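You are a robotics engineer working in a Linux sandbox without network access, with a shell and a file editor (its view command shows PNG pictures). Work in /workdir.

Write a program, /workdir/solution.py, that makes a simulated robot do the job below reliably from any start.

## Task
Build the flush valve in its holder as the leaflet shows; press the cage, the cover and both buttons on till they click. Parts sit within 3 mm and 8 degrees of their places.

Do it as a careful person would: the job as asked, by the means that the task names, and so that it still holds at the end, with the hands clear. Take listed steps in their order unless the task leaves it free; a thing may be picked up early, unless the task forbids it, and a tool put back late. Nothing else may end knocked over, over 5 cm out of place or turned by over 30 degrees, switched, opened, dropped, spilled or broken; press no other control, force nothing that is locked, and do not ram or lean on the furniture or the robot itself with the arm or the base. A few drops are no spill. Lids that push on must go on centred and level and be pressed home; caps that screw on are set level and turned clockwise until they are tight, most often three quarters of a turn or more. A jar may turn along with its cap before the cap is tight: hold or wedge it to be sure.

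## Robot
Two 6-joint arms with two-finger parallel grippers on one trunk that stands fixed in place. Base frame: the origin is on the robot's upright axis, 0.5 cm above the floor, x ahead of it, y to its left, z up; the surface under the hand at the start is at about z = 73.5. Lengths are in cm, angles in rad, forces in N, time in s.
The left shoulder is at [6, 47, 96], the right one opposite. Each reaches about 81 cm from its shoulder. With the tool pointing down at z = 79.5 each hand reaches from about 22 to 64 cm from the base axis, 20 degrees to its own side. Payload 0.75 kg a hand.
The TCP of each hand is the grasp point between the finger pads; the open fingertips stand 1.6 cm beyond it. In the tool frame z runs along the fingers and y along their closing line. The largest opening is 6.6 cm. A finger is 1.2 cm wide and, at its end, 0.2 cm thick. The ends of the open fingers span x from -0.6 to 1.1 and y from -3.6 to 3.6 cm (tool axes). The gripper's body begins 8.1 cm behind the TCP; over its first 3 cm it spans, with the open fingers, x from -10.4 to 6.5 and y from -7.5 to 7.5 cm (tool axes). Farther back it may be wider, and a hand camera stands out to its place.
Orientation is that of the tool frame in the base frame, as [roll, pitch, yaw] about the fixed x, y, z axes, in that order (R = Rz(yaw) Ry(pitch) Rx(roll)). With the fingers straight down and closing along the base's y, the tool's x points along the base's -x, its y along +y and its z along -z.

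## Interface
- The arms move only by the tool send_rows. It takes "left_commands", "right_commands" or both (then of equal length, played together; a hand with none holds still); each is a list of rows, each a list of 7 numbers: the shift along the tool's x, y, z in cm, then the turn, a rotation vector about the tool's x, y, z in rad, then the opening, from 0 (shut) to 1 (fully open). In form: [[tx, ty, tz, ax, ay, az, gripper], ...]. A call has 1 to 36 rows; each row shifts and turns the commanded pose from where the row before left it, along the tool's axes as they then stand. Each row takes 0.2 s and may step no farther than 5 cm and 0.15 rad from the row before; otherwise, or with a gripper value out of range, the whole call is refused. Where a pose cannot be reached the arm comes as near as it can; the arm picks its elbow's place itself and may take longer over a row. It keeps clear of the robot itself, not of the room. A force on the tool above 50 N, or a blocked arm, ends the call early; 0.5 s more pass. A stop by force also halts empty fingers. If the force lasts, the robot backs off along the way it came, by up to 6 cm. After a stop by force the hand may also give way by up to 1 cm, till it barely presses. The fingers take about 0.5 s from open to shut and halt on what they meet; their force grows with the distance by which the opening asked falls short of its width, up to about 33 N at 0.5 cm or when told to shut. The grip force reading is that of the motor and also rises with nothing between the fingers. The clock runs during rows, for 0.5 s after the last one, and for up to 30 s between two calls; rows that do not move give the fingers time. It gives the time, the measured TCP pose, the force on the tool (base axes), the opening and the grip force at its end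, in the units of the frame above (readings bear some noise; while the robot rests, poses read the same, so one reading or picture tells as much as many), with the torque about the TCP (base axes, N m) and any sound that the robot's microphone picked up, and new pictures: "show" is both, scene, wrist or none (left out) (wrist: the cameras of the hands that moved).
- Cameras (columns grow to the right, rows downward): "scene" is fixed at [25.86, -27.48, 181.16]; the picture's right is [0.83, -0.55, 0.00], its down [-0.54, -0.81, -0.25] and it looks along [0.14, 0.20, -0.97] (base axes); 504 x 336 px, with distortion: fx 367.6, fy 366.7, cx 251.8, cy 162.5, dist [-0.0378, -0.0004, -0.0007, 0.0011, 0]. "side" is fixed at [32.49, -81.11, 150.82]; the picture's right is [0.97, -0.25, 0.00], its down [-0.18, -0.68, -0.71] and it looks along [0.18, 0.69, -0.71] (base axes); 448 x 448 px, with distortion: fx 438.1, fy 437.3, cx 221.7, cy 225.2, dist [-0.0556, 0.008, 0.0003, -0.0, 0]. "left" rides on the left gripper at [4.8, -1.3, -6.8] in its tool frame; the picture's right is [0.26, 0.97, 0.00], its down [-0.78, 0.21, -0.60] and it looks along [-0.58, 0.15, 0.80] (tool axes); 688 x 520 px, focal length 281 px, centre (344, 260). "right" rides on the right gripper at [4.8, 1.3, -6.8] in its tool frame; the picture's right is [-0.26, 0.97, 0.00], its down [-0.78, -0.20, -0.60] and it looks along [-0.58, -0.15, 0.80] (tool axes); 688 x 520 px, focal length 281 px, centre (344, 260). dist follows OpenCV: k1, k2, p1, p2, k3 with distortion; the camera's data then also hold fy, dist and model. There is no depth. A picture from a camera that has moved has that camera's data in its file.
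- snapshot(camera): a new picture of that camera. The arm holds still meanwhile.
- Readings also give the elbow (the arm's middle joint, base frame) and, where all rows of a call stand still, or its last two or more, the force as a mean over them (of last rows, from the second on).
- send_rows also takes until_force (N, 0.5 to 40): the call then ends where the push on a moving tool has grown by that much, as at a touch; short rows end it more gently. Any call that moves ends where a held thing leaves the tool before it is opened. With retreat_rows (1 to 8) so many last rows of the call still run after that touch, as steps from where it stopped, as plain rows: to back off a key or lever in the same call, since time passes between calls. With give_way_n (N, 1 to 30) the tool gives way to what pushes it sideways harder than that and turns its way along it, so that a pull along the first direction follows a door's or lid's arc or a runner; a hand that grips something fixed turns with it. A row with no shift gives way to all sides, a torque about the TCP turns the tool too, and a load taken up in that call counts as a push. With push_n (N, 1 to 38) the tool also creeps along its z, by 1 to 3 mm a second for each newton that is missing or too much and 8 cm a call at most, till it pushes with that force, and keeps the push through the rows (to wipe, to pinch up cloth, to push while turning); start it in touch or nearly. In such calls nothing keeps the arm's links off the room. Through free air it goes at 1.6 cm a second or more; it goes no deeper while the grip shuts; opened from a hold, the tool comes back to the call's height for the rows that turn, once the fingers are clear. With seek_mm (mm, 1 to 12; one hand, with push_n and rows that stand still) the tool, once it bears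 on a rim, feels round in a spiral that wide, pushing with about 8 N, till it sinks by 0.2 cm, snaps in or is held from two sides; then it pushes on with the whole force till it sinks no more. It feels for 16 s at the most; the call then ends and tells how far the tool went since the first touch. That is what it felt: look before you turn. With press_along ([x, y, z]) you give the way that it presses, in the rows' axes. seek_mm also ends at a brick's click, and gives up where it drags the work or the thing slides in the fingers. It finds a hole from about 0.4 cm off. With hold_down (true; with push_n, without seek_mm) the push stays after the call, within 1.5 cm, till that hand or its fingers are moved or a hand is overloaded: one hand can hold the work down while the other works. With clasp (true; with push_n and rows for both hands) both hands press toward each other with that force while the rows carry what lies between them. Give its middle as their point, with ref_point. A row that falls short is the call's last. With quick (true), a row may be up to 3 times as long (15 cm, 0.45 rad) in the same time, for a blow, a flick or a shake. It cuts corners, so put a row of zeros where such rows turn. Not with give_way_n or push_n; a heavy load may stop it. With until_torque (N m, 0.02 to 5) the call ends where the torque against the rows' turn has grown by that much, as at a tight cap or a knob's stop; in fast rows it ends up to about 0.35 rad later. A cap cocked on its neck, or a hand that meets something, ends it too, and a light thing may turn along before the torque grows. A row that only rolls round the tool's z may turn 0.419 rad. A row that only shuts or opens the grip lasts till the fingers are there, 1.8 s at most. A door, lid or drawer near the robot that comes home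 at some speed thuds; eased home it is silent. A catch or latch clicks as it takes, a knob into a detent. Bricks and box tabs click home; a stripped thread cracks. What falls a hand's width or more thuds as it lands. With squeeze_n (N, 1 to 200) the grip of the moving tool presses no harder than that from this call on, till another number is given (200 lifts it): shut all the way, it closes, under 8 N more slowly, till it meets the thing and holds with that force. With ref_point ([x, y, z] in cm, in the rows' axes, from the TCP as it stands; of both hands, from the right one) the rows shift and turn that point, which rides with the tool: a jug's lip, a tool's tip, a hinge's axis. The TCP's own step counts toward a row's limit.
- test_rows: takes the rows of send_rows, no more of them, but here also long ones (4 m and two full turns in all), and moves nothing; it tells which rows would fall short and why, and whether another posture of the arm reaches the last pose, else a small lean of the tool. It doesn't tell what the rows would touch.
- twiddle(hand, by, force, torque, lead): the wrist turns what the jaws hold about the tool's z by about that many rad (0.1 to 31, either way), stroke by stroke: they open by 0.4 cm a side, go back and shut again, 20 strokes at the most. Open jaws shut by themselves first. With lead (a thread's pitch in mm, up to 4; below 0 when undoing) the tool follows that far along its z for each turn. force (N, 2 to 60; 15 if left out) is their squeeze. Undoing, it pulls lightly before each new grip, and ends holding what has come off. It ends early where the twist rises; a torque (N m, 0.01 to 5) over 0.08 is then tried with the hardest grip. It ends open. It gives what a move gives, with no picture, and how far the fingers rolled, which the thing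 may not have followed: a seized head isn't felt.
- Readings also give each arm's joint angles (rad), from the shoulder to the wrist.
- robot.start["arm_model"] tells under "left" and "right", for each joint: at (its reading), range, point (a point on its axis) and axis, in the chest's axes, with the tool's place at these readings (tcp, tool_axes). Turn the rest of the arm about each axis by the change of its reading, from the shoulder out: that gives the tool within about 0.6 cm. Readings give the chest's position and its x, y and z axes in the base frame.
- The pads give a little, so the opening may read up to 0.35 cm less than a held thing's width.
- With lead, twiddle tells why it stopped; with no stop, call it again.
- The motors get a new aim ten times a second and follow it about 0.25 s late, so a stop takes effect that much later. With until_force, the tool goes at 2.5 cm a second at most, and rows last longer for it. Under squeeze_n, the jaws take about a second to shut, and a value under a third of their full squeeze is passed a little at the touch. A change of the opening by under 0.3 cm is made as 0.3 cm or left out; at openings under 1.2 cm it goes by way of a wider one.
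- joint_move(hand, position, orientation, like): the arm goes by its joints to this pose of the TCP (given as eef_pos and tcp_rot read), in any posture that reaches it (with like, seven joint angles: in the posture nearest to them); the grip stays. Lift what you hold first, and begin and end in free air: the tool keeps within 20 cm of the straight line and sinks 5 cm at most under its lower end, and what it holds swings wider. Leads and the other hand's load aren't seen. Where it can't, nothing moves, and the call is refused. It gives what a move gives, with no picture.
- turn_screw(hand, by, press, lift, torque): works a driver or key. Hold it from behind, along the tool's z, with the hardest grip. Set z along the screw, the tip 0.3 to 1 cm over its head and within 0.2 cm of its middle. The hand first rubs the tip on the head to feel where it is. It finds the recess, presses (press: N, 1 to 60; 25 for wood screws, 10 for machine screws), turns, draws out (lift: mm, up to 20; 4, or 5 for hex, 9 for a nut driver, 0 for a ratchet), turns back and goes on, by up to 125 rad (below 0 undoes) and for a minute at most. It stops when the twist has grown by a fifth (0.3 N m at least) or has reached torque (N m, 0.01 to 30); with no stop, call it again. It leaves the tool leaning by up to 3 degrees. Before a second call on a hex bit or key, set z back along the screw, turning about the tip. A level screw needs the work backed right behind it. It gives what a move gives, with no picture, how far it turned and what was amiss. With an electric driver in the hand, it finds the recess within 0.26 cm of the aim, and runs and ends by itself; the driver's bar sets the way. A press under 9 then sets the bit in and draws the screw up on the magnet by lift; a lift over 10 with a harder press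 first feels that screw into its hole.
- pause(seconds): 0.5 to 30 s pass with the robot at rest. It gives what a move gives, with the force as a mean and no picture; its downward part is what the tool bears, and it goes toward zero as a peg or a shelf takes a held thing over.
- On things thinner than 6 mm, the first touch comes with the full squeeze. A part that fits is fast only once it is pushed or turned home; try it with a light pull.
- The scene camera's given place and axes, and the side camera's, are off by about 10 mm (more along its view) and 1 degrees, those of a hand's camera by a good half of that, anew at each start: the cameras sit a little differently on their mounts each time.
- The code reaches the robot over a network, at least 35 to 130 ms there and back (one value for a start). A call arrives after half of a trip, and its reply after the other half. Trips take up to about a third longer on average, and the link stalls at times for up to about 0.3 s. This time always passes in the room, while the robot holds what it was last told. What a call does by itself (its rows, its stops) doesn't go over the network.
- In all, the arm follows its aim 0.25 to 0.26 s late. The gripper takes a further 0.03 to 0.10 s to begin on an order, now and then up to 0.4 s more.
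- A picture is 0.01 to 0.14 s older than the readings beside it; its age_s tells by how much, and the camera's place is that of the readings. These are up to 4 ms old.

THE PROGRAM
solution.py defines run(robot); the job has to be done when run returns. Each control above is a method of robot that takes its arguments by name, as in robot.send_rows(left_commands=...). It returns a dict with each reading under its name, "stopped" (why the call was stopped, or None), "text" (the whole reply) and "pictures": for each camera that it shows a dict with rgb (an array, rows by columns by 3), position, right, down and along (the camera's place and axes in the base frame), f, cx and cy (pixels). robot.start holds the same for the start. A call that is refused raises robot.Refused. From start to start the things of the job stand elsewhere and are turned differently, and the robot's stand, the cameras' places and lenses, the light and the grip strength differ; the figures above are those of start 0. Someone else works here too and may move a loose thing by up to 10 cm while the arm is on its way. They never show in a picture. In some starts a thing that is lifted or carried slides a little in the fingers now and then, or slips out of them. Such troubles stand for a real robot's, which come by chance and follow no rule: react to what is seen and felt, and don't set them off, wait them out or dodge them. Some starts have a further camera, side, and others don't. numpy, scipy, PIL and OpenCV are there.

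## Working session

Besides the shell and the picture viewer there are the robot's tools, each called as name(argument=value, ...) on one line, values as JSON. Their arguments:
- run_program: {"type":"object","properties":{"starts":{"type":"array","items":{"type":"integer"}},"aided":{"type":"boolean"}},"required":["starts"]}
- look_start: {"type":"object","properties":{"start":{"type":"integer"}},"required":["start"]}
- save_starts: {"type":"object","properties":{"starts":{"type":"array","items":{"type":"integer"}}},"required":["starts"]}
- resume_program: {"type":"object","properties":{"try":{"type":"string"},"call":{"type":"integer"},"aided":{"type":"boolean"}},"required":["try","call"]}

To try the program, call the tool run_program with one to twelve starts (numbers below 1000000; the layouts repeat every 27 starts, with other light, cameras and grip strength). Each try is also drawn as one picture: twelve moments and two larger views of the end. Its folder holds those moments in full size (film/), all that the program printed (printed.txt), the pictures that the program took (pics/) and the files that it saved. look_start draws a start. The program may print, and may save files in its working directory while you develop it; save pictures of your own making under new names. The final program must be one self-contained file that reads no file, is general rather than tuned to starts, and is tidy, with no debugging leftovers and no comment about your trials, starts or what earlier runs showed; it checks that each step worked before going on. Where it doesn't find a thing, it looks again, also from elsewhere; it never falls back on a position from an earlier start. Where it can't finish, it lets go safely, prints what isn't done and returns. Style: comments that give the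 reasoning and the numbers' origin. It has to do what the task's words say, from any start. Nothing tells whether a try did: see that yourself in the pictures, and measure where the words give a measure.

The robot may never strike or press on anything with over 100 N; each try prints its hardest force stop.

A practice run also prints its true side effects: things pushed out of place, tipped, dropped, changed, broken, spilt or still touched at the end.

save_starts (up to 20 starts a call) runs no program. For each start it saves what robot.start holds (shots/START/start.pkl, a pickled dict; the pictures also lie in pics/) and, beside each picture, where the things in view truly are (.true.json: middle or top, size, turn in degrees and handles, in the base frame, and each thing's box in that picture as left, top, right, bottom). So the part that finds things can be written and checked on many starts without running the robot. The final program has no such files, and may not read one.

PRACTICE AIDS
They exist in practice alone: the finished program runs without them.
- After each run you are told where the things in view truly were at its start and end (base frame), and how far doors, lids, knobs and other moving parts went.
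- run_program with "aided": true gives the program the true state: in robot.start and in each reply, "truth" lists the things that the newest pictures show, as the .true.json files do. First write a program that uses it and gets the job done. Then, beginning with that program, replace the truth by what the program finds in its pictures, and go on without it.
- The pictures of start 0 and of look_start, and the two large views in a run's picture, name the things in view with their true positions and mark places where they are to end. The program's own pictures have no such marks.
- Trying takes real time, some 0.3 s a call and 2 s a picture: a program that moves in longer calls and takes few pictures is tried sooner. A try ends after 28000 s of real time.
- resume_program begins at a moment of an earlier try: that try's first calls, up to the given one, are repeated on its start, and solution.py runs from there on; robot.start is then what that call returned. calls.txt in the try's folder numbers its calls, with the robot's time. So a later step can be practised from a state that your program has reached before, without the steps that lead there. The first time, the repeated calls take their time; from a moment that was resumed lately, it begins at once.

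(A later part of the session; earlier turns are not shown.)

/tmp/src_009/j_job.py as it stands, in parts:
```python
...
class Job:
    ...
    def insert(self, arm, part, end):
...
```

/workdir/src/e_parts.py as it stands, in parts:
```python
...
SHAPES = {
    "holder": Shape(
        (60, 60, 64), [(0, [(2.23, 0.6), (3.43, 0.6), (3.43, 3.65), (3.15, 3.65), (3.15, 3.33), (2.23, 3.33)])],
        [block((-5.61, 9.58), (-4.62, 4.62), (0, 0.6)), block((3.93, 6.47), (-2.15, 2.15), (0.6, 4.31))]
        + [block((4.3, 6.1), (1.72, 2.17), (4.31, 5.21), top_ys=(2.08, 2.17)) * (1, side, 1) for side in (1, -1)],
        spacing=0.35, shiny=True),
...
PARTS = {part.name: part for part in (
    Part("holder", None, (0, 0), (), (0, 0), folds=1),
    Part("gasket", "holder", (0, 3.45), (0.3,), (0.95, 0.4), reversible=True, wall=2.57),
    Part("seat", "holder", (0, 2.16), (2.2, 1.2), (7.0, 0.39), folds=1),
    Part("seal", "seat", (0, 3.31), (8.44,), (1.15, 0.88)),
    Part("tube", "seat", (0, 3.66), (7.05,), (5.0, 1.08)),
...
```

run_program(starts=[0,5,10,2,6], aided=true)

```text
start 0: the program ran to its end; ended at 811 s after 623 calls; force stops 1, the hardest at 55 N; side effects: none; picture: runs/015_start0/film.png
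truly, at the start (base frame, cm): tank gasket middle [37.9, 27.3, 74.0], turned -77.0 degrees; valve seat middle [33.5, -11.0, 79.5], turned -29.0 degrees; valve seal middle [21.2, 15.6, 74.1], turned -152.0 degrees; lift tube middle [48.9, 18.6, 77.3], turned -138.0 degrees; green float middle [43.7, 4.5, 74.5], turned -172.0 degrees; blue float middle [61.9, 26.2, 74.9], turned -7.0 degrees; overflow pipe middle [66.4, -23.4, 79.7], turned -99.0 degrees; overflow funnel middle [39.2, -47.0, 74.9], turned 74.0 degrees; valve cage middle [49.4, -49.3, 76.1], turned -70.0 degrees; top cover middle [45.5, -27.5, 74.7], turned -150.0 degrees; big button middle [46.3, -39.6, 74.2], turned -172.0 degrees; small button middle [40.7, -20.0, 74.2], turned 1.0 degrees
truly, at the end (base frame, cm): tank gasket middle [49.3, -7.7, 77.4], turned -175.0 degrees; valve seat middle [49.5, -9.7, 81.7], turned -85.0 degrees; valve seal middle [49.3, -7.7, 79.6], turned -33.0 degrees; lift tube middle [49.3, -7.7, 83.2], turned 101.0 degrees; green float middle [49.3, -7.7, 81.7], turned -90.0 degrees; blue float middle [49.3, -7.7, 84.1], turned 23.0 degrees; overflow pipe middle [49.7, -13.0, 84.6], turned -27.0 degrees; overflow funnel middle [49.7, -13.0, 91.0], turned 34.0 degrees; valve cage middle [49.3, -7.7, 83.1], turned -39.0 degrees; top cover middle [49.4, -9.8, 88.2], turned -87.0 degrees; big button middle [49.3, -6.7, 89.4], turned 93.0 degrees; small button middle [49.4, -9.0, 89.4], turned 93.0 degrees
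gasket: it isn't between the fingers
cover: the right arm fell short (stopped in row 4 (right hand): the force on the tool passed its limit at 55 N (the readings are from after the stop); the commanded pose is now the measured one)
small button: it doesn't show clearly in the hand
The valve is built.
623 sim 810.60 real 1893.14 pictures 217

start 5: the program ran to its end; ended at 778 s after 547 calls; force stops 0; side effects: none; picture: runs/015_start5/film.png
truly, at the start (base frame, cm): tank gasket middle [56.8, 21.6, 74.7], turned 14.0 degrees; valve seat middle [32.3, 39.0, 80.1], turned 69.0 degrees; valve seal middle [55.7, 52.3, 74.8], turned 98.0 degrees; lift tube middle [50.4, 30.4, 77.9], turned 2.0 degrees; green float middle [57.5, 6.6, 75.2], turned -32.0 degrees; blue float middle [39.9, 24.8, 75.6], turned -47.0 degrees; overflow pipe middle [66.3, -11.6, 80.2], turned -102.0 degrees; overflow funnel middle [49.7, -32.9, 75.6], turned -31.0 degrees; valve cage middle [48.9, -14.2, 76.8], turned 20.0 degrees; top cover middle [25.1, -0.9, 75.4], turned -21.0 degrees; big button middle [45.8, -3.5, 74.9], turned -134.0 degrees; small button middle [63.7, -3.6, 74.9], turned 124.0 degrees
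truly, at the end (base frame, cm): tank gasket middle [47.2, 9.4, 78.1], turned 34.0 degrees; valve seat middle [47.5, 7.4, 82.2], turned -83.0 degrees; valve seal middle [47.3, 9.3, 80.2], turned 54.0 degrees; lift tube middle [47.2, 9.3, 83.7], turned -74.0 degrees; green float middle [47.3, 9.3, 82.2], turned -70.0 degrees; blue float middle [47.3, 9.3, 84.6], turned 163.0 degrees; overflow pipe middle [47.8, 4.3, 85.1], turned 2.0 degrees; overflow funnel middle [47.8, 4.3, 91.3], turned 33.0 degrees; valve cage middle [47.3, 9.3, 83.6], turned -128.0 degrees; top cover middle [47.5, 7.3, 88.6], turned -84.0 degrees; big button middle [47.2, 10.3, 89.8], turned 98.0 degrees; small button middle [47.4, 8.1, 89.8], turned -82.0 degrees
The valve is built.
547 sim 777.50 real 1397.58 pictures 188

start 10: the program ran to its end; ended at 660 s after 490 calls; force stops 0; side effects: none; picture: runs/015_start10/film.png
truly, at the start (base frame, cm): tank gasket middle [53.1, 17.9, 74.8], turned -178.0 degrees; valve seat middle [34.2, 15.4, 80.3], turned -152.0 degrees; valve seal middle [63.0, 36.0, 74.9], turned -24.0 degrees; lift tube middle [49.6, 28.6, 78.1], turned 56.0 degrees; green float middle [36.1, 5.4, 75.3], turned 43.0 degrees; blue float middle [40.4, 26.9, 75.7], turned 168.0 degrees; overflow pipe middle [45.0, -24.7, 80.5], turned -119.0 degrees; overflow funnel middle [58.9, 0.7, 75.7], turned -168.0 degrees; valve cage middle [62.6, -12.7, 76.9], turned 158.0 degrees; top cover middle [53.3, -27.4, 75.4], turned -90.0 degrees; big button middle [47.8, -12.9, 75.0], turned -34.0 degrees; small button middle [53.9, -13.7, 75.0], turned -74.0 degrees
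truly, at the end (base frame, cm): tank gasket middle [47.8, 1.8, 78.3], turned 118.0 degrees; valve seat middle [47.9, -0.2, 82.5], turned -87.0 degrees; valve seal middle [47.8, 1.9, 80.5], turned -82.0 degrees; lift tube middle [47.8, 1.9, 84.1], turned -92.0 degrees; green float middle [47.9, 1.9, 82.6], turned 115.0 degrees; blue float middle [47.9, 1.9, 85.0], turned 129.0 degrees; overflow pipe middle [48.1, -3.4, 85.6], turned -10.0 degrees; overflow funnel middle [48.0, -3.4, 92.1], turned -177.0 degrees; valve cage middle [47.8, 1.8, 84.0], turned -132.0 degrees; top cover middle [47.9, -0.3, 89.2], turned -87.0 degrees; big button middle [47.7, 2.8, 90.3], turned -85.0 degrees; small button middle [47.9, 0.5, 90.3], turned 94.0 degrees
The valve is built.
490 sim 660.20 real 1070.19 pictures 182

start 2: the program ran to its end; ended at 688 s after 514 calls; force stops 0; side effects: none; picture: runs/015_start2/film.png
truly, at the start (base frame, cm): tank gasket middle [31.3, -4.9, 74.1], turned 113.0 degrees; valve seat middle [34.1, 13.8, 79.3], turned -169.0 degrees; valve seal middle [57.3, -4.7, 74.2], turned -164.0 degrees; lift tube middle [44.3, 4.8, 77.2], turned 63.0 degrees; green float middle [39.0, -10.7, 74.6], turned 158.0 degrees; blue float middle [55.4, 5.5, 75.0], turned -127.0 degrees; overflow pipe middle [48.6, -30.4, 79.5], turned -84.0 degrees; overflow funnel middle [55.1, -27.7, 75.0], turned 38.0 degrees; valve cage middle [58.0, -39.7, 76.1], turned 155.0 degrees; top cover middle [52.8, -17.7, 74.8], turned 104.0 degrees; big button middle [65.2, -48.2, 74.3], turned 107.0 degrees; small button middle [34.4, -35.0, 74.3], turned 62.0 degrees; valve leaflet middle [79.1, -17.1, 86.6], turned -88.0 degrees
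truly, at the end (base frame, cm): tank gasket middle [49.1, -4.3, 77.4], turned 176.0 degrees; valve seat middle [49.0, -6.3, 81.4], turned -94.0 degrees; valve seal middle [49.1, -4.3, 79.5], turned -153.0 degrees; lift tube middle [49.1, -4.3, 82.9], turned -56.0 degrees; green float middle [49.2, -4.3, 81.4], turned 167.0 degrees; blue float middle [49.1, -4.3, 83.7], turned -120.0 degrees; overflow pipe middle [48.7, -9.3, 84.2], turned -61.0 degrees; overflow funnel middle [48.7, -9.3, 90.3], turned 64.0 degrees; valve cage middle [49.1, -4.4, 82.8], turned -49.0 degrees; top cover middle [48.9, -6.4, 87.7], turned -95.0 degrees; big button middle [49.2, -3.5, 88.8], turned -95.0 degrees; small button middle [49.0, -5.6, 88.8], turned 85.0 degrees
cover: it isn't between the fingers
small button: it doesn't show clearly in the hand
The valve is built.
514 sim 687.50 real 1223.18 pictures 180

start 6: the program ran to its end; ended at 651 s after 485 calls; force stops 0; side effects: none; picture: runs/015_start6/film.png
truly, at the start (base frame, cm): tank gasket middle [52.1, 10.6, 74.3], turned -83.0 degrees; valve seat middle [42.9, 29.8, 79.5], turned -5.0 degrees; valve seal middle [59.5, 33.1, 74.4], turned 74.0 degrees; lift tube middle [41.7, 1.2, 77.4], turned 75.0 degrees; green float middle [58.2, -21.7, 74.8], turned -49.0 degrees; blue float middle [66.6, 30.4, 75.2], turned 135.0 degrees; overflow pipe middle [47.4, -34.6, 79.7], turned -87.0 degrees; overflow funnel middle [32.8, -22.4, 75.2], turned 50.0 degrees; valve cage middle [64.0, -33.1, 76.3], turned 144.0 degrees; top cover middle [27.1, -31.5, 75.0], turned 96.0 degrees; big button middle [45.4, -44.2, 74.5], turned -164.0 degrees; small button middle [38.9, -16.4, 74.5], turned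 -166.0 degrees
truly, at the end (base frame, cm): tank gasket middle [49.9, -4.3, 77.6], turned -52.0 degrees; valve seat middle [49.6, -6.2, 81.6], turned -95.0 degrees; valve seal middle [49.8, -4.4, 79.6], turned 116.0 degrees; lift tube middle [49.8, -4.3, 83.0], turned 117.0 degrees; green float middle [49.9, -4.3, 81.6], turned 72.0 degrees; blue float middle [49.8, -4.4, 83.9], turned 127.0 degrees; overflow pipe middle [49.3, -9.2, 84.4], turned -69.0 degrees; overflow funnel middle [49.2, -9.2, 90.4], turned -10.0 degrees; valve cage middle [49.8, -4.3, 82.9], turned -50.0 degrees; top cover middle [49.6, -6.3, 87.8], turned -96.0 degrees; big button middle [49.9, -3.4, 88.9], turned -97.0 degrees; small button middle [49.7, -5.6, 88.9], turned -96.0 degrees
small button: it doesn't show clearly in the hand
The valve is built.
485 sim 650.60 real 1138.98 pictures 179
```

```bash
cd /workdir && cp -r src bak/src_015 && for r in runs/015*; do echo $r $(grep -E "==|SETBACK|heard" $r/log.txt | sed -E "s/== //; s/!! \{'heard': //; s/SETBACK (.{20}).*/SB(\1)/" | tr '\n' ';'); done
```

```text
runs/015_start0 16 gasket;23 SB(gasket it isn't betw);55 seat;113 seal;169 tube;211 green float;245 blue float;284 cage;329 'snap'};336 pipe;390 cover;462 SB(cover the right arm );504 'snap'};511 funnel;539 big button;581 'snap'};588 small button;615 'snap'};617 SB(small button it does);
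runs/015_start10 17 gasket;46 seat;85 seal;126 tube;160 green float;193 blue float;225 cage;255 'snap'};262 pipe;302 cover;347 'snap'};354 funnel;390 big button;428 'snap'};435 small button;481 'snap'};
runs/015_start2 16 gasket;46 seat;105 seal;162 tube;202 green float;241 blue float;276 cage;324 'snap'};331 pipe;363 cover;370 SB(cover it isn't betwe);410 'snap'};417 funnel;445 big button;472 'snap'};479 small button;506 'snap'};508 SB(small button it does);
runs/015_start5 17 gasket;44 seat;83 seal;127 tube;168 green float;206 blue float;245 cage;273 'snap'};280 pipe;318 cover;371 'snap'};378 funnel;402 big button;471 'snap'};478 small button;538 'snap'};
runs/015_start6 16 gasket;50 seat;91 seal;135 tube;168 green float;202 blue float;236 cage;283 'snap'};290 pipe;353 cover;383 'snap'};390 funnel;416 big button;441 'snap'};448 small button;477 'snap'};479 SB(small button it does);
```

View /workdir/runs/015_start0/film.png

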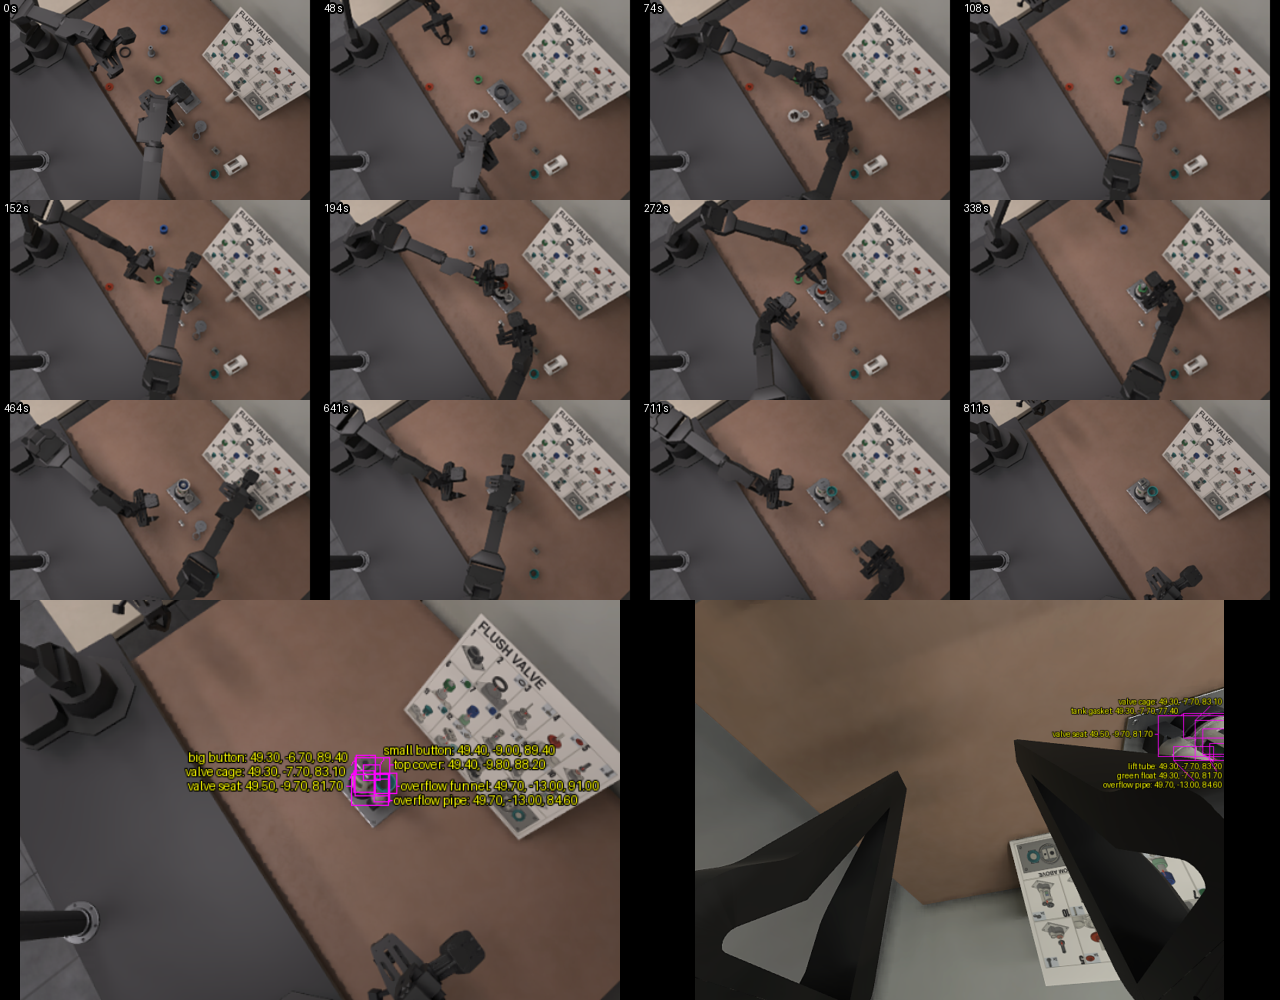

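```bash
cd /workdir && cat > dev/ends.py <<'E'
import pickle,sys,glob,numpy as np
np.set_printoptions(precision=2,suppress=True,linewidth=220)
N=['tank gasket','valve seat','valve seal','lift tube','green float','blue float','valve cage','overflow pipe','top cover','overflow funnel','big button','small button']
F=[];H=[]
for f in sorted(glob.glob(f'/workdir/runs/{sys.argv[1]}*/log.pkl')):
    S,C=pickle.load(open(f,'rb'));t=S[-1]['truth'];t0=S[9]['truth']
    s=S[-1]['after']['value']['scale'][0]
    tab=np.mean([t0[n]['foot_top_z'][0] for n in N if n!='valve seal' and n in t0])
    F.append(np.array([(t[n]['centre'][2]-t[n]['size'][2]/2+t[n]['foot_top_z'][0])/2-tab for n in N])/s);H.append(np.array([t0[n]['size'][2] for n in N])/s)
    print(f[14:26],round(s,3),F[-1],[t[n]['tilt'] for n in N])
print('foot',np.mean(F,0));print('size',np.mean(H,0))
sys.path.insert(0,'/workdir/src')
from e_parts import *
def z(n): return PARTS[n].place[2]+z(PARTS[n].host) if PARTS[n].host else 0
print('mine',np.array([z(n) for n in PARTS][1:]));print('mine',np.array([SHAPES[n].height for n in PARTS][1:]))
E
python3 dev/ends.py 015; for r in runs/015*; do grep placed $r/log.txt | sed -E 's/.*\] \[(\S+ \S+ \S+) .*/\1/' | tr '\n' '|'; echo; done; W=110 dev/lg 015_start0 390 511 '#|settle'
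```

```text
015_start0/l 1.024 [ 3.32  2.17  5.25  5.84  7.03  8.99  4.86  4.79 13.26 15.73 14.85 14.85] [0, 0, 0, 0, 0, 0, 0, 1, 0, 1, 0, 0]
015_start10/ 1.033 [ 3.34  2.11  5.3   5.81  7.02  8.98  4.84  4.91 13.26 15.8  14.81 14.81] [0, 0, 0, 0, 0, 0, 0, 0, 0, 0, 0, 0]
015_start2/l 0.977 [ 3.38  2.15  5.3   5.86  6.99  8.99  4.84  4.81 13.26 15.69 14.85 14.85] [0, 0, 0, 0, 0, 0, 0, 1, 0, 1, 0, 0]
015_start5/l 0.997 [ 3.41  2.21  5.34  5.89  7.02  9.03  4.89  4.92 13.32 15.75 14.95 14.95] [0, 0, 0, 0, 0, 0, 0, 0, 0, 0, 0, 0]
015_start6/l 0.964 [ 3.32  2.15  5.24  5.78  6.98  9.    4.77  4.82 13.28 15.69 14.86 14.86] [0, 0, 0, 0, 0, 0, 0, 1, 0, 1, 0, 0]
foot [ 3.35  2.16  5.29  5.84  7.01  9.    4.84  4.85 13.28 15.73 14.86 14.86]
size [ 1.   11.67  1.28  7.33  1.96  2.78  9.11 12.07  2.28  2.78  1.38  1.38]
mine [ 3.45  2.16  5.47  5.82  6.91  8.89  4.76  4.66 13.07 15.64 14.67 14.67]
mine [ 0.8  11.67  1.21  7.26  1.98  2.74  9.06 12.08  2.25  2.76  1.39  1.39]
0.8 -0.4 0.4|-0.7 0. 0.5|-0. 0.2 -0.|0.2 0.6 0.6|0.3 0. 0.4|-0.2 0.5 0.7|-0.6 -0.1 -0.4|-0.4 -0.1 0.7|-0.2 0.1 2.3|-1. 0. 1.5|0.5 -0.5 -0.6|-0.2 0.4 -0.5|-0.5 -1. -0.5|
-0.2 -0.9 0.4|-0.3 -0.8 0.3|-0.4 0.4 0.|0.1 -0.3 0.4|0.3 -0.6 0.5|0.5 0.1 0.5|0.4 -0.7 -0.4|0.3 -0.1 1.3|0.1 0. 1.1|0.5 -0.3 0.5|-0.5 -0.1 -0.7|0.3 0.3 -0.8|
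-0.1 0.9 1.1|-0.6 0.8 1.|0.3 0.3 0.|-0.2 0.1 0.4|0.1 0.2 0.1|0.5 -0.4 0.5|-0.4 -0.3 0.|-0.3 -0.3 0.9|-0.2 0.1 1.2|-0. -0.5 -0.5|0.3 -0.2 -0.3|-0.1 -0.8 -0.2|
1.1 -0.9 1.|-0.2 -0.4 0.9|0.2 0.2 -0.2|-0.1 -0.2 0.5|0.3 -0.7 0.3|0.2 0.7 0.5|0.3 0.5 0.4|-0.2 -0.1 -0.4|-0.1 -0.8 1.3|-0.3 -0.5 -0.4|0.4 -0.1 -1.7|0.3 0.3 -1.1|
-0.9 -0.6 1.3|0.8 0.4 0.9|-0. -0.5 -0.1|0.5 -0.3 0.5|0.6 -0.1 0.3|0.2 -0.3 0.5|-0.3 -0.2 0.4|-0. -0.1 0.7|-0.3 -0.2 1.2|-0.3 0.3 -0.4|-0. -0. -0.3|-0. -0.6 -0.4|
390 placed [True, True] [-0.4 -0.1 0.7 -1.2 1.7 0. ]
390 == cover
390 plan cover right tilt 15 stops 0 costs 0.02 2.03
397 gap 5.31 expected 5.42 33.00
399 in hand change [-1.7 1. 0.8 0.7 0.5 0.8] 5.31
403 error [-3. -0.1 58.1 0.4 0.5 0.2] [-2.8 -0.6 58.1 0.3 0.3 0. ]
405 refit in hand 0.51 0.15
406 error [0.4 -1.1 36. -0.1 -0. -0.2] [0.8 -0.8 35.7 -0.1 0.5 -0.2]
408 sink 0 [-1.5 0.4 28.8 0.4 0.3 0.2] [6.3, 4.2, 4.2] 5.31
409 sink 2 [-1.2 -0.4 26.2 0.2 0.4 0.1] [0.5, 0.1, 5.0] 5.31
410 sink 3 [-1.2 0.2 25.6 -0.1 0.2 0. ] [-5.2, -4.2, 2.4] 5.31
412 refit in hand 0.48 2.15
412 in hand change [ 3.5 -3.2 1.4 -16. -18.3 -0.6] 5.31
413 error [0.6 0.3 14.9 -0. -0. -0.1] [ 3.4 -2.8 16.1 -16.4 -18.7 -0.8]
416 sink 0 [-0.1 1.4 9.8 0.6 0.1 -0.2] [1.0, 1.0, 3.3] 5.31
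417 sink 3 [-0.5 2.5 9.4 1. 0.2 -0.1] [-0.8, -1.3, 10.4] 5.31
418 sink 4 [-0.3 2.4 9.2 1. 0.1 -0. ] [-1.5, 1.2, 12.0] 5.31
419 refit in hand 0.43 0.77
419 in hand change [0.3 -0.1 0.1 0.9 0.1 -1.4] 5.31
420 error [-0.3 2.4 9.2 1. 0.1 -0. ] [-0.8 3.5 8.5 0.9 -0.3 -1.4]
423 refit in hand 0.45 0.34
424 error [-1.2 1.9 16.6 -0.6 -0.4 -0.3] [-0.7 1.6 17.1 -0.5 0.1 -0.3]
428 sink 0 [-1.2 2.6 9.1 1. 0.7 -0.5] [0.9, -0.6, 8.1] 5.31
429 sink 4 [-0.9 2.3 8.9 0.9 0.6 0. ] [-1.7, -1.7, 12.3] 5.31
430 refit in hand 0.41 0.78
430 in hand change [0.9 -0.3 0.2 -2.4 -4.2 -0.7] 5.31
431 error [-0.9 2.3 8.9 0.9 0.6 0. ] [-1.1 2.1 8.8 -1.6 -4.3 -1.2]
438 refit in hand 0.43 1.64
438 in hand change [2. -1.9 0.7 -6.8 -8.7 -2.1] 5.31
439 error [-1.2 -0.2 13.7 -0.6 -0.1 -1.1] [-0.2 -1. 14.1 -7.5 -8.8 -3.5]
445 sink 0 [-2.3 2. 19.5 1. 0.4 0.2] [-2.2, -0.8, 30.6] 5.31
446 sink 4 [-2. 1.9 19.1 1.3 0.1 0.6] [-1.6, -0.2, 34.7] 5.31
447 refit in hand 0.45 1.19
447 in hand change [-0.6 0.1 0.1 -0.6 -1.2 -1.9] 5.31
448 error [-2. 1.9 19.1 1.3 0.1 0.6] [-2.6 -0.3 19.3 1.8 -1.1 -0.8]
455 refit in hand 0.46 1.21
455 in hand change [0.4 -0. -0. -0.3 -0.5 -2.3] 5.29
456 error [-2.8 -1.3 20.7 1.4 0.5 0.7] [-1.5 -1.5 20.1 1.3 -0.1 -1.8]
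462 !! {'stopped': 'stopped in row 4 (right hand): the force on the tool passed its limit at 55 N (the reading
462 SETBACK cover the right arm fell short (stopped in row 4 (right hand): the force on the tool passed its li
466 placed [True, True] [-0.2 0.1 2.3 1.9 -1.1 2.3]
466 plan cover right tilt 20 stops 0 costs 1.98 2.17
474 gap 5.33 expected 5.42 32.80
475 in hand change [0.2 -0.7 0.3 -1.2 0.3 1.3] 5.33
478 error [0.2 -0.4 2.8 0.5 -0.4 4.2] [0.2 -0.3 2.6 0.6 -0.3 4.5]
479 sink 0 [0.3 0.7 2.9 0.3 -0.1 0.3] [-3.3, -4.0, 5.4] 5.31
480 sink 5 [-0.5 1.4 2.7 0.6 0.3 0. ] [-0.4, -1.2, 12.7] 5.33
481 sink 9 [-0.8 1. 2.6 0.3 0.2 0. ] [-5.0, -4.9, 13.0] 5.31
482 sink 13 [-1.2 0.5 2.2 0.3 0.3 -0.1] [0.8, -0.5, 20.8] 5.31
483 sink 14 [-0.9 0.2 2.2 0.2 0.3 -0.2] [-0.3, -1.2, 18.9] 5.31
486 error [-1. 0.2 2.2 0.3 0.4 -0.2] [-0.4 0.4 2.4 1.1 0.6 2. ]
488 sink 0 [-1.2 3.3 3.8 0.8 0.2 -0.1] [2.8, 2.5, 9.7] 5.31
489 sink 5 [-0.8 1.5 3.1 0.5 0.1 0.1] [-1.2, -2.2, 10.5] 5.29
490 sink 10 [-1.3 0.9 2.7 0.4 0.2 0.3] [-1.9, -0.8, 16.4] 5.29
491 sink 14 [-1.1 0.5 2.3 0.4 0.3 0.2] [-1.5, -0.1, 19.5] 5.29
492 sink 18 [-0.9 0.3 2.2 0.3 0.3 0.1] [-2.8, -1.2, 20.9] 5.29
493 sink 22 [-0.8 0.4 2. 0.3 0.3 0.1] [-0.5, 0.8, 22.1] 5.31
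495 refit in hand 0.48 0.53
495 in hand change [-0.2 0.4 0.5 1.3 0.4 0.7] 5.29
496 error [-0.8 0. 2.1 0. 0.1 -0.1] [-0.6 0.5 2.7 1.5 0.5 0.8]
498 sink 0 [-0.4 2.6 3. 0.2 0.4 -0.3] [0.3, 0.9, 7.5] 5.29
499 sink 5 [-1.1 2.2 2.6 0.6 0.3 0.2] [1.6, 0.7, 13.9] 5.29
500 sink 9 [-1. 1.3 2.4 0.6 0.3 0.2] [3.1, 1.2, 16.4] 5.29
501 sink 13 [-0.5 0.2 2. 0.4 0.2 0.1] [0.4, -1.0, 16.7] 5.29
502 sink 17 [-0.6 0.4 1.8 0.2 0.3 0.2] [-2.8, -3.0, 18.8] 5.31
503 sink 21 [-0.6 0.4 1.8 0.1 0.2 0.1] [-4.1, -3.4, 22.5] 5.31
504 !! {'heard': 'snap'}
504 sink 25 [-0.7 0.6 0.5 0.2 0.2 0. ] [3.1, 2.0, 30.8] 5.33
506 refit in hand 0.49 0.58
506 in hand change [0. 0.2 1.4 1. 0.5 0.3] 5.31
507 error [-0.5 0. -0.1 0.1 0.3 -0.1] [-0.6 0.5 1.3 0.7 0.6 0.4]
511 placed [True, True] [-1. 0. 1.5 0.8 0.2 0. ]
511 == funnel
511 plan funnel right tilt 10 stops 0 costs 0.00 0.58
```

```bash
cd /workdir && for r in runs/015*; do echo $r; grep -B1 -A1 heard $r/log.txt | grep sink | sed -E 's/^\S+ sink (\S+) \[\S+ \S+ (\S+) .*, (\S+)\] .*/\1:h\2:F\3/' | tr '\n' ' '; echo; done; dev/lg 015_start0 397 421 'sink|settle|error'; cat dev/sv.py dev/refit.py
```

```text
runs/015_start0
20:h1.3:F22.0 22:h0.6:F24.2 21:h1.8:F22.5 25:h0.5:F30.8 21:h0.2:F21.6 22:h-0.6:F21.4 12:h-1.7:F15.1 14:h-2.6:F15.1 
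runs/015_start10
4:h1.4:F6.2 7:h0.6:F10.7 19:h1.5:F23.6 22:h0.8:F26.7 3:h0.7:F4.9 7:h-0.1:F7.4 7:h0.4:F7.0 10:h-0.4:F14.5 
runs/015_start2
15:h1.1:F16.2 19:h-0.1:F22.6 12:h1.6:F15.9 14:h0.8:F20.1 0:h0.5:F5.7 3:h0.2:F9.0 9:h-0.1:F14.1 12:h-0.9:F15.6 
runs/015_start5
0:h2.2:F3.0 4:h0.9:F6.7 20:h1.5:F23.2 22:h0.7:F29.1 20:h-0.1:F23.6 22:h-0.9:F23.8 20:h-0.1:F24.8 22:h-0.7:F21.6 
runs/015_start6
19:h1.4:F23.1 22:h0.8:F25.6 0:h2.1:F5.0 0:h1.5:F7.6 3:h0.6:F5.8 7:h-0.2:F10.4 7:h0.2:F8.7 10:h-0.4:F14.9 
397 gap 5.31 expected 5.42 33.00
399 #147 r 3 cover:0.58/2.0
399 in hand change [-1.7 1. 0.8 0.7 0.5 0.8] 5.31
402 #148 r 10 cover:0.53/0.1
403 #149 l 12 cover:0.63/1.2
405 #150 r 10 cover:0.50/0.4
405 refit in hand 0.51 0.15
406 #151 l 12 cover:0.56/1.0
412 #152 r 5 cover:0.25/2.1 pipe:0.23/3.5
412 refit in hand 0.48 2.15
412 in hand change [ 3.5 -3.2 1.4 -16. -18.3 -0.6] 5.31
413 #153 l 12 cover:0.49/1.3 cage:0.58/5.1
419 #154 r 3 cover:0.43/0.9 pipe:0.27/3.6
419 refit in hand 0.43 0.77
419 in hand change [0.3 -0.1 0.1 0.9 0.1 -1.4] 5.31
420 #155 l 12 cover:0.51/1.9
# show sights of a run: sv.py RUN n1 n2 ... [-w whole picture] [name to zoom on]
from u import *
a=sys.argv[1:];d=sorted(glob.glob(f'/workdir/runs/*{a[0]}*'))[-1]
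S,C=pickle.load(open(d+'/log.pkl','rb'));ims=[]
names=[x for x in a[1:] if x[0].isalpha()];size=[int(x[2:]) for x in a if x.startswith('-s')] or [380]
for n in [int(x) for x in a[1:] if x.isdigit()]:
    s=S[n];rgb=cv2.imread(f'{d}/s{n:03d}.jpg')[:,:,::-1].copy()
    Ps=[] if '-n' in a else list(s['pix'].values());box=[v for k,v in s['pix'].items() if any(k.startswith(x) for x in names)]
    if box: im=overlay(rgb,Ps,size[0],25,box)
    else: im=overlay(rgb,Ps,500,0,[np.array([[0,0],[688,520]])])[61:439]
    ims.append(label(im,f"{n} {s['camera'][0]}"))
mont(ims,min(len(ims),1540//ims[0].shape[1]))
# refit.py NAME RUN... : fits the decimal literals in a shape's source text (equal texts are tied)
from u import *
import ast,re,e_parts,copy
name=sys.argv[1];runs=[a for a in sys.argv[2:] if a[0].isdigit()]
src=open('/workdir/src/e_parts.py').read()
node=[n for n in ast.parse(src).body if isinstance(n,ast.Assign) and getattr(n.targets[0],'id','')=='SHAPES'][0].value
text=[ast.get_source_segment(src,v) for k,v in zip(node.keys,node.values) if k.value==name][0]
pat=r'(?<![=\d])\d+\.\d+';keys=list(dict.fromkeys(re.findall(pat,text)));x0=np.array([float(k) for k in keys]);x=x0.copy()
def fill(x,f=repr): return re.sub(pat,lambda m:f(float(x[keys.index(m[0])])),text)
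def make(x): return eval('('+fill(x)+')',vars(e_parts))
V=[]
for run in runs:
  for d in sorted(glob.glob(f'/workdir/runs/{run}*')):
    S,C=pickle.load(open(d+'/log.pkl','rb'))
    for s in S:
        if name in s['sup'] and s['sup'][name][0]>.45 and s['sup'][name][2]>60:
            w=World();w.__dict__.update(s['before']);w.__dict__.update(s['after'])
            if length(w.seen_from(s['camera'],name)[0][:3,3])<27: V.append((d,s,w))
V=[V[i] for i in np.unique(np.linspace(0,len(V)-1,70).astype(int))];W=[]
for d,s,w in V:
    si=Sight(w,picture_of(d,s),s['camera'][:-7]);T=w.seen_from(s['camera'],name)[0]
    W.append(dict(pic=si.picture,T=T,T0=T,others=si.solids((name,)),up=w.pose(s['camera'])[2,:3],s=w.scale,tag=f"{d[14:]} {s['n']}",held=w.parent[name] in SHOULDER))
for span in (4,3,3,2.5,2,2,2):
    sh=make(x);var=[]
    for k in range(len(x)):
        for e in(1e-7,-1e-7):
            v=make(x+e*np.eye(len(x))[k])
            if len(v.creases)==len(sh.creases) and len(v.walls)==len(sh.walls): break
        var.append((v,e))
    H=np.eye(len(x))/.02**2;g=H@(x0-x);back=[];res=[]
    for v in W:
        so=(sh,v['T'],v['s']);v['e']=e=Edges(v['pic'],so,[so]+v['others'],v['up']);way,w=e.match(v['pic'],e.pixel,span);res+=list(np.abs(way[w>.5]))
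        w=w*e.weight/((span/3)**2+way**2)*.3;J=np.einsum('ij,ijk->ik',e.normal,pixel_motion(v['pic'],v['T'],e.local*v['s']));eye=inverse(v['T'])[:3,3]/v['s']
        P=np.array([np.sum(J[:,:3]*(u.edges(eye)[0][e.index]-e.local)*v['s']/eps,1) for u,eps in var]).T
        Q=np.linalg.inv(spread(.03,.5*DEG));A=np.linalg.inv(J.T@(J*w[:,None])+Q);B=J.T@(P*w[:,None]);b=J.T@(w*way)+Q@offset(v['T'],v['T0'])
        H+=P.T@(P*w[:,None])-B.T@A@B;g+=P.T@(w*way)-B.T@A@b;back.append((A,B,b))
    dx=np.linalg.solve(H,g);x+=dx
    for v,(A,B,b) in zip(W,back): v['T']=v['T']@nudge(A@(b-B@dx))
    print(round(np.median(res),3),end=' ')
print(name,len(W),' '.join(f'{k}>{a:.2f}' for k,a in zip(keys,x) if abs(a-float(k))>.012))
if '-w' in sys.argv:
    s=open('/workdir/src/e_parts.py').read();open('/workdir/src/e_parts.py','w').write(s.replace(text,fill(x,lambda a:f'{a:.2f}')))
W.sort(key=lambda v:length(v['T'][:3,3])-9*v['held']);W=W[:24:3]
mont([label(overlay(v['pic'].rgb,[v['e'].pixel],380,12),v['tag']) for v in W],4,f'/tmp/f_{name[:4]}.png')
```

```bash
cd /workdir && python3 dev/sv.py 015_start0 148 150 152 154 149 151 153 155 cover -n && cp /tmp/a.png /tmp/b.png && python3 dev/sv.py 015_start0 148 150 152 154 149 151 153 155 cover
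```

```text
(no output)
```

View /tmp/b.png

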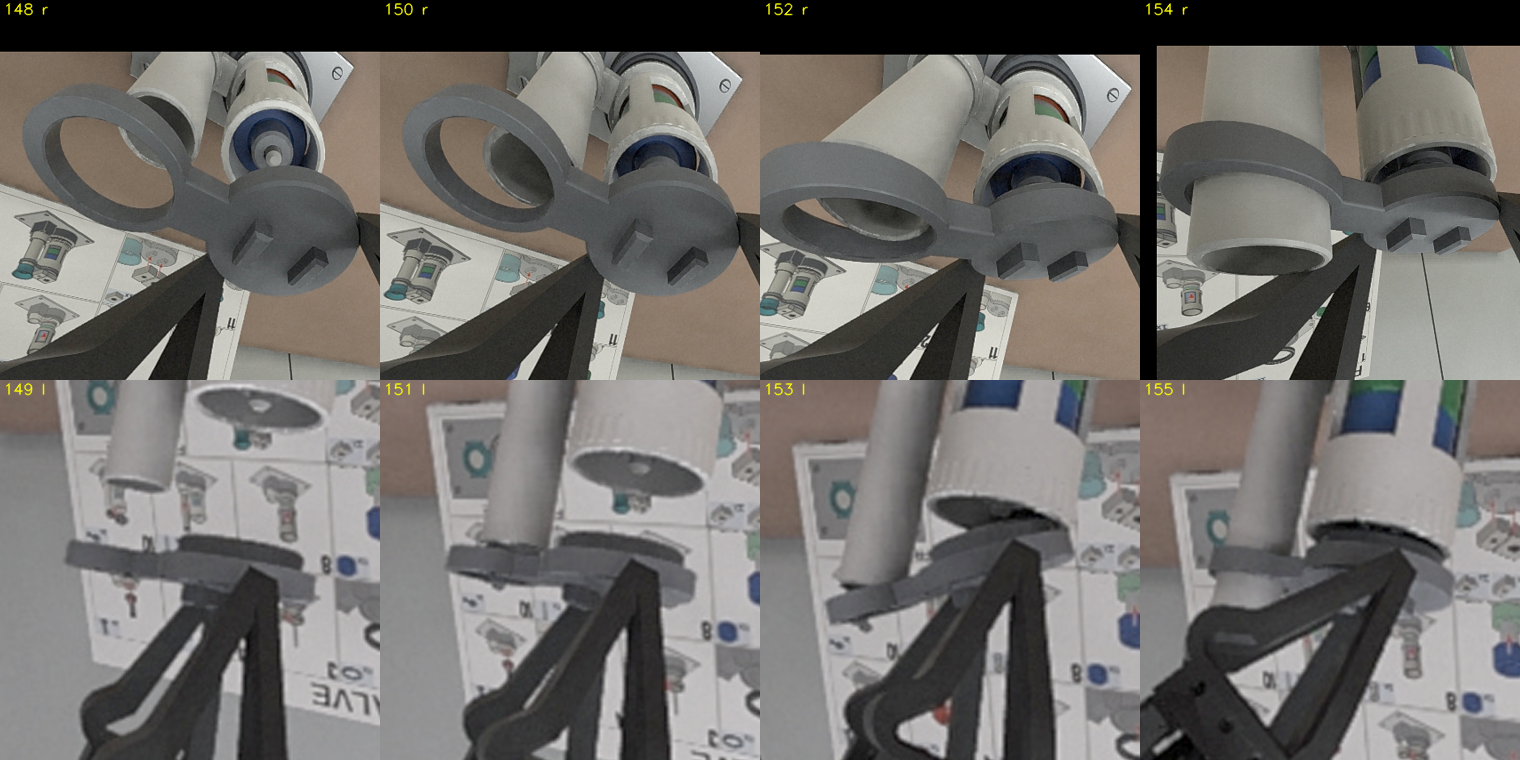

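View /tmp/a.png

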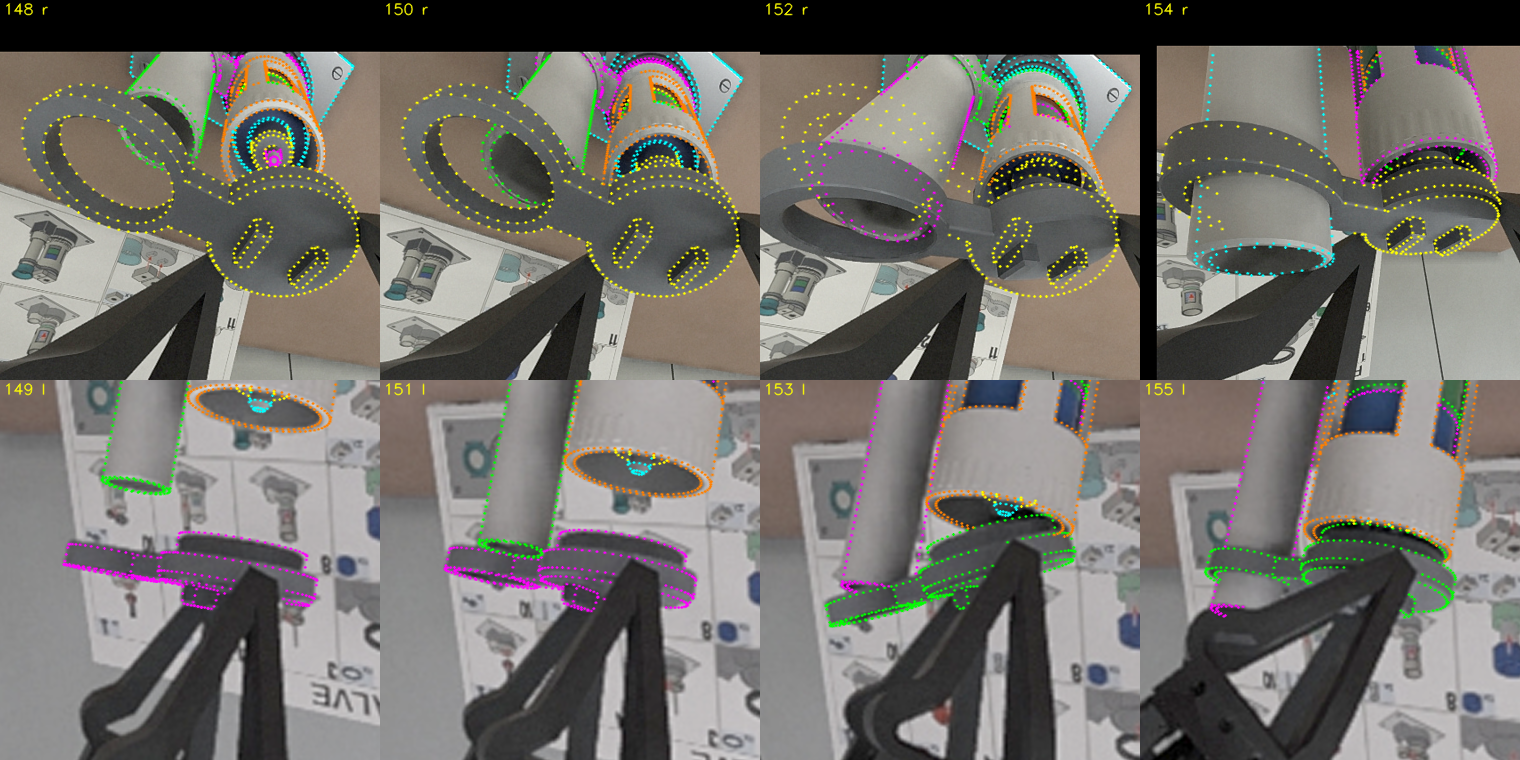

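```bash
cd /workdir && W=100 dev/lg 015_start5 410 540 'settle|^\S+ #\S+ \S+ \S+$' | grep -v "sink [0-9] " | sed 's/big button/B/; s/small button/S/; s/in hand change/ihc/' | sed -E 's/error \[[^]]*\]/err/' | head -110
```

```text
410 gap 3.28 expected 3.33 20.70
412 #154 r 4 B:0.74/1.4
412 ihc [0.5 0. 0.6 0.4 1.7 1.3] 3.28
415 #155 r 4 B:0.70/0.8
420 plan B left tilt 25 stops 0 costs 0.00 1.69
423 confirm 0.79 0.67 0.13 180.00
428 gap 3.28 expected 3.33 21.30
430 #158 l 2 B:0.69/1.1
433 #159 l 10 B:0.73/1.6
433 ihc [-0.6 -0.4 0.2 -1. 1.3 -1.2] 3.28
434 #160 r 11 B:0.71/2.2
434 err [-1.6 2.2 38.7 0.1 0.5 -1. ]
436 #161 l 10 B:0.77/1.3
437 #162 r 11 B:0.65/1.4
437 err [-0. 0.4 14.1 -0.1 0.4 -0.3]
444 sink 10 [0.4 0.6 0.4 0.3 -0.3 -0.1] [-1.5, 0.1, 11.8] 3.28
445 sink 13 [0.6 0.8 0.3 0.3 -0.1 -0.2] [-3.2, 2.5, 14.9] 3.28
446 sink 14 [0.5 0.6 0.1 0.3 0. 0.1] [-1.7, 1.4, 18.7] 3.28
448 #163 l 10 B:0.74/0.6
449 #164 r 11 B:0.59/1.4
449 err [0.9 -0.3 0.6 -0.2 0.2 0.6]
455 sink 11 [0.7 0.5 0.6 0.3 -0.1 -0.1] [1.4, -0.9, 14.5] 3.28
456 sink 14 [0.6 0.4 0.4 0.2 -0.1 0.2] [-0.6, -0.9, 18.0] 3.28
457 sink 17 [0.5 0.2 0. 0.1 -0.1 0.2] [1.3, -2.2, 19.8] 3.28
458 sink 20 [0.5 0.3 -0.3 0.3 -0.1 0.1] [2.2, -1.7, 23.4] 3.28
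459 sink 22 [0.6 0.4 -0.3 0.3 -0.1 0.1] [0.2, 0.3, 22.1] 3.28
461 #165 l 10 B:0.73/0.4
462 #166 r 11 B:0.56/1.5
462 err [0.7 -0.2 1.1 0.2 -0.9 0.3]
467 sink 10 [0.8 0.4 0.4 0.3 -0. 0.1] [0.2, 0.0, 15.9] 3.28
468 sink 13 [0.7 0.2 0.4 0.3 -0.2 0. ] [0.7, 0.2, 16.5] 3.28
469 sink 17 [0.4 0.1 0.3 0.2 0. -0.2] [-3.0, 1.2, 16.4] 3.28
470 sink 20 [0.6 0.3 -0.1 0.1 -0.1 0.1] [-1.4, 0.5, 23.6] 3.28
471 !! {'heard': 'snap'}
471 sink 22 [0.6 -0.4 -0.9 -0. -0.1 0.3] [1.9, -1.2, 23.8] 3.28
473 #167 l 10 B:0.65/1.7
473 ihc [-0. -0.3 0.1 -1.6 0.5 -0.7] 3.28
474 #168 r 11 B:0.58/1.5
474 err [0.7 -0.8 -0.5 -2. 0.2 0.1]
478 placed [True, True] [0.4 -0.1 -1.7 0.6 0.2 2.7]
478 == S
478 plan S right tilt 50 stops 1 costs 2.19 5.12
480 confirm 0.74 0.74 0.75 90.00
485 gap 1.40 expected 1.45 20.80
487 #173 r 1 S:0.74/1.6
487 ihc [0. -1.2 0.7 -0.4 -1.1 -0.1] 1.40
491 #174 r 1 S:0.79/0.9
495 plan S left tilt 25 stops 0 costs 0.00 2.31
498 confirm 0.66 0.62 0.09 90.00
504 gap 3.28 expected 3.33 21.10
506 #177 l 1 S:0.68/1.6
506 ihc [1. 0. -0.1 -0.7 0.2 -1.4] 3.28
509 #178 l 6 S:0.74/1.4
509 ihc [0.4 -0.3 -0.2 -0.9 -0.2 -1.6] 3.28
510 #179 r 11 S:0.60/2.6
510 err [-3.3 1. 32.9 -0.9 -0.2 -1.4]
512 #180 l 8 S:0.71/1.6
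513 #181 r 11 S:0.70/2.4
513 err [-0.2 -0.3 13.7 0.3 0.9 -0.1]
523 sink 10 [1.3 0.6 0.9 0.3 -0.4 0.2] [-2.7, 3.1, 12.8] 3.28
524 sink 14 [1.5 0.7 0.8 0.2 -0.2 0. ] [-3.5, 2.5, 15.8] 3.28
525 sink 14 [1.6 0.6 0.6 0.3 -0.7 -0. ] [3.5, -1.7, 18.2] 3.28
527 #182 l 8 S:0.69/1.8
527 ihc [0.8 0.1 -0.6 -0.3 2.1 -1.1] 3.28
528 #183 r 11 S:0.61/2.1
528 err [0.7 0.4 1.1 0.8 0.8 -0.8]
534 sink 11 [0.7 0.4 0.5 0.3 -0.2 0.1] [-4.4, 4.0, 13.8] 3.28
535 sink 14 [0.9 0.4 0.4 -0. -0.2 -0. ] [-4.9, 4.5, 15.9] 3.28
536 sink 17 [1. 0.6 0.1 0.1 -0.3 0.2] [-0.1, 0.4, 22.1] 3.28
537 sink 20 [0.6 0.2 -0.1 0.1 -0.2 0.2] [-0.8, 0.7, 24.8] 3.28
538 !! {'heard': 'snap'}
538 sink 22 [0.2 -0.3 -0.7 0.1 -0.1 0. ] [0.0, -1.2, 21.6] 3.30
540 #184 l 8 S:0.70/1.7
540 ihc [1.2 0.2 -0.6 -0.1 1.8 -0.6] 3.28
```

```bash
cd /workdir && dev/lg 015_start0 16 30; dev/lg 015_start2 363 374;  dev/lg 015_start2 505 514; dev/lg 015_start6 477 485; dev/lg 015_start0 598 623 'settle|sink'
```

```text
16 #9 r 8
16 #10 l 10
16 #11 r 10
16 #12 l 11
16 #13 r 10
16 #14 l 4
16 #15 r 6
16 #16 l 5
16 #17 r 8
16 #18 l 6
16 #19 r 8
16 #20 l 10
16 #21 r 11
16 #22 l 11
16 #23 r 10
16 #24 l 4
16 #25 r 6
16 #26 l 5
16 #27 r 8
16 #28 l 6
16 #29 r 8
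16 == gasket
16 plan gasket left tilt 40 stops 0 costs 0.17 1.62
18 #30 l 12
20 settle 1 [-1. -0.3 -0.1] [-0. 0.1 -0. ] drift [-0.2 -0.1 -0.2 -0.1 0.1 0. ]
22 #31 l 8 gasket:0.14/1.1
23 SETBACK gasket it isn't between the fingers
25 #32 l 11 gasket:0.12/0.5
25 found [('gasket', 1.1)] missing set() 0.17
25 plan gasket left tilt 40 stops 0 costs 0.20 1.62
27 #33 l 1
28 settle 0 [1.4 0.7 -3.5] [0. -0.1 -0.2] drift [-0.1 -0.1 -0.1 -0.1 0.1 -0.1]
30 #34 l 1
363 #131 r 6
363 placed [True, True] [-0.3 -0.3 0.9 -1.1 1.2 0. ]
363 == cover
363 plan cover right tilt -10 stops 1 costs 0.00 4.03
366 #132 r 3
367 settle 0 [0. 0.2 -3.6] [-0.3 -0.3 -0.2] drift [0. -0.1 -0.7 -0.3 0.8 0.2]
369 #133 r 2 cover:0.17/1.1
370 SETBACK cover it isn't between the fingers
372 #134 r 9 cover:0.17/0.8
372 found [('cover', 1.05)] missing set() 0.59
372 plan cover right tilt 30 stops 0 costs 0.25 2.93
374 #135 r 2
505 sink 9 [0.5 -0.6 -0.1 -0.3 -0.2 0.3] [-0.5, -0.6, 14.1] 3.20
506 !! {'heard': 'snap'}
506 sink 12 [0.3 0.1 -0.9 -0.1 -0.1 -0.1] [2.0, 1.3, 15.6] 3.20
508 #177 r 7
508 refit in hand 0.00 0.00
508 SETBACK small button it doesn't show clearly in the hand
511 #178 l 12
512 #179 r 7
512 placed [True, True] [-0.1 -0.8 -0.2 -0.5 -0.1 -0.3]
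514 sim 687.50 real 1223.18 pictures 180
477 !! {'heard': 'snap'}
477 sink 10 [0.4 -0.6 -0.4 -0.1 -0.2 -0.1] [2.4, 2.5, 14.9] 3.16
479 #176 r 8
479 refit in hand 0.00 0.00
479 SETBACK small button it doesn't show clearly in the hand
482 #177 l 10
483 #178 r 8
483 placed [True, True] [-0. -0.6 -0.4 0.2 0.6 0.2]
485 sim 650.60 real 1138.98 pictures 179
598 #209 r 2 small button:0.68/1.2
601 #210 r 5 small button:0.69/2.0
601 in hand change [0.2 -0.6 -0.3 -1. 1.3 -1.2] 3.35
602 #211 l 11 small button:0.38/1.1
602 error [2.3 -1.1 35.8 -0.4 -0.4 0.1] [2.9 -1.9 34.7 -1.5 1.1 -1.4]
604 #212 r 6 small button:0.60/1.0
605 #213 l 11 small button:0.32/1.1
605 error [-0.7 0.1 12.6 0.1 0.3 -0.2] [-0.5 -0.2 12.8 0.2 0.6 -0.6]
615 !! {'heard': 'snap'}
617 #214 r 5
617 refit in hand 0.00 0.00
617 SETBACK small button it doesn't show clearly in the hand
620 #215 l 12
621 #216 r 5
621 placed [True, True] [-0.5 -1. -0.5 0.4 -0.3 -0.2]
623 sim 810.60 real 1893.14 pictures 217
```

```bash
cd /workdir && export OMP_NUM_THREADS=1 && (for n in cover funnel pipe gasket; do dev/py dev/refit.py $n 015; done & for n in cage seal tube seat; do dev/py dev/refit.py $n 015; done; wait) 2>&1
```

```text
0.671 0.493 0.45 0.428 0.415 0.401 0.397 cage 70 2.56>2.58 6.12>6.14 2.19>2.21 2.51>2.50 0.58>0.60
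0.845 0.611 0.537 0.467 0.433 0.41 0.4 cover 70 2.2>2.16 0.75>0.69 1.35>1.47 2.5>2.56 0.87>0.81 3.7>3.73 0.86>0.88 0.88>0.81 1.59>1.56 0.28>0.31 2.25>2.28 0.74>0.79
0.426 0.347 0.334 0.318 0.309 0.298 0.296 seal 55 0.27>0.29 1.11>1.09 0.78>0.76
0.313 0.247 0.232 0.229 0.223 0.217 0.216 funnel 70 1.37>1.40 1.3>1.29 1.1>1.18
0.346 0.289 0.274 0.271 0.262 0.257 0.254 tube 70 1.09>1.11 7.26>7.28
0.557 0.376 0.335 0.319 0.314 0.301 0.296 pipe 70 
0.435 0.419 0.408 0.397 0.381 0.366 0.357 gasket 70 
0.388 0.316 0.304 0.296 0.288 0.28 0.275 seat 70 2.08>2.09 2.01>2.03 2.61>2.62 3.75>3.72 0.96>0.98
```

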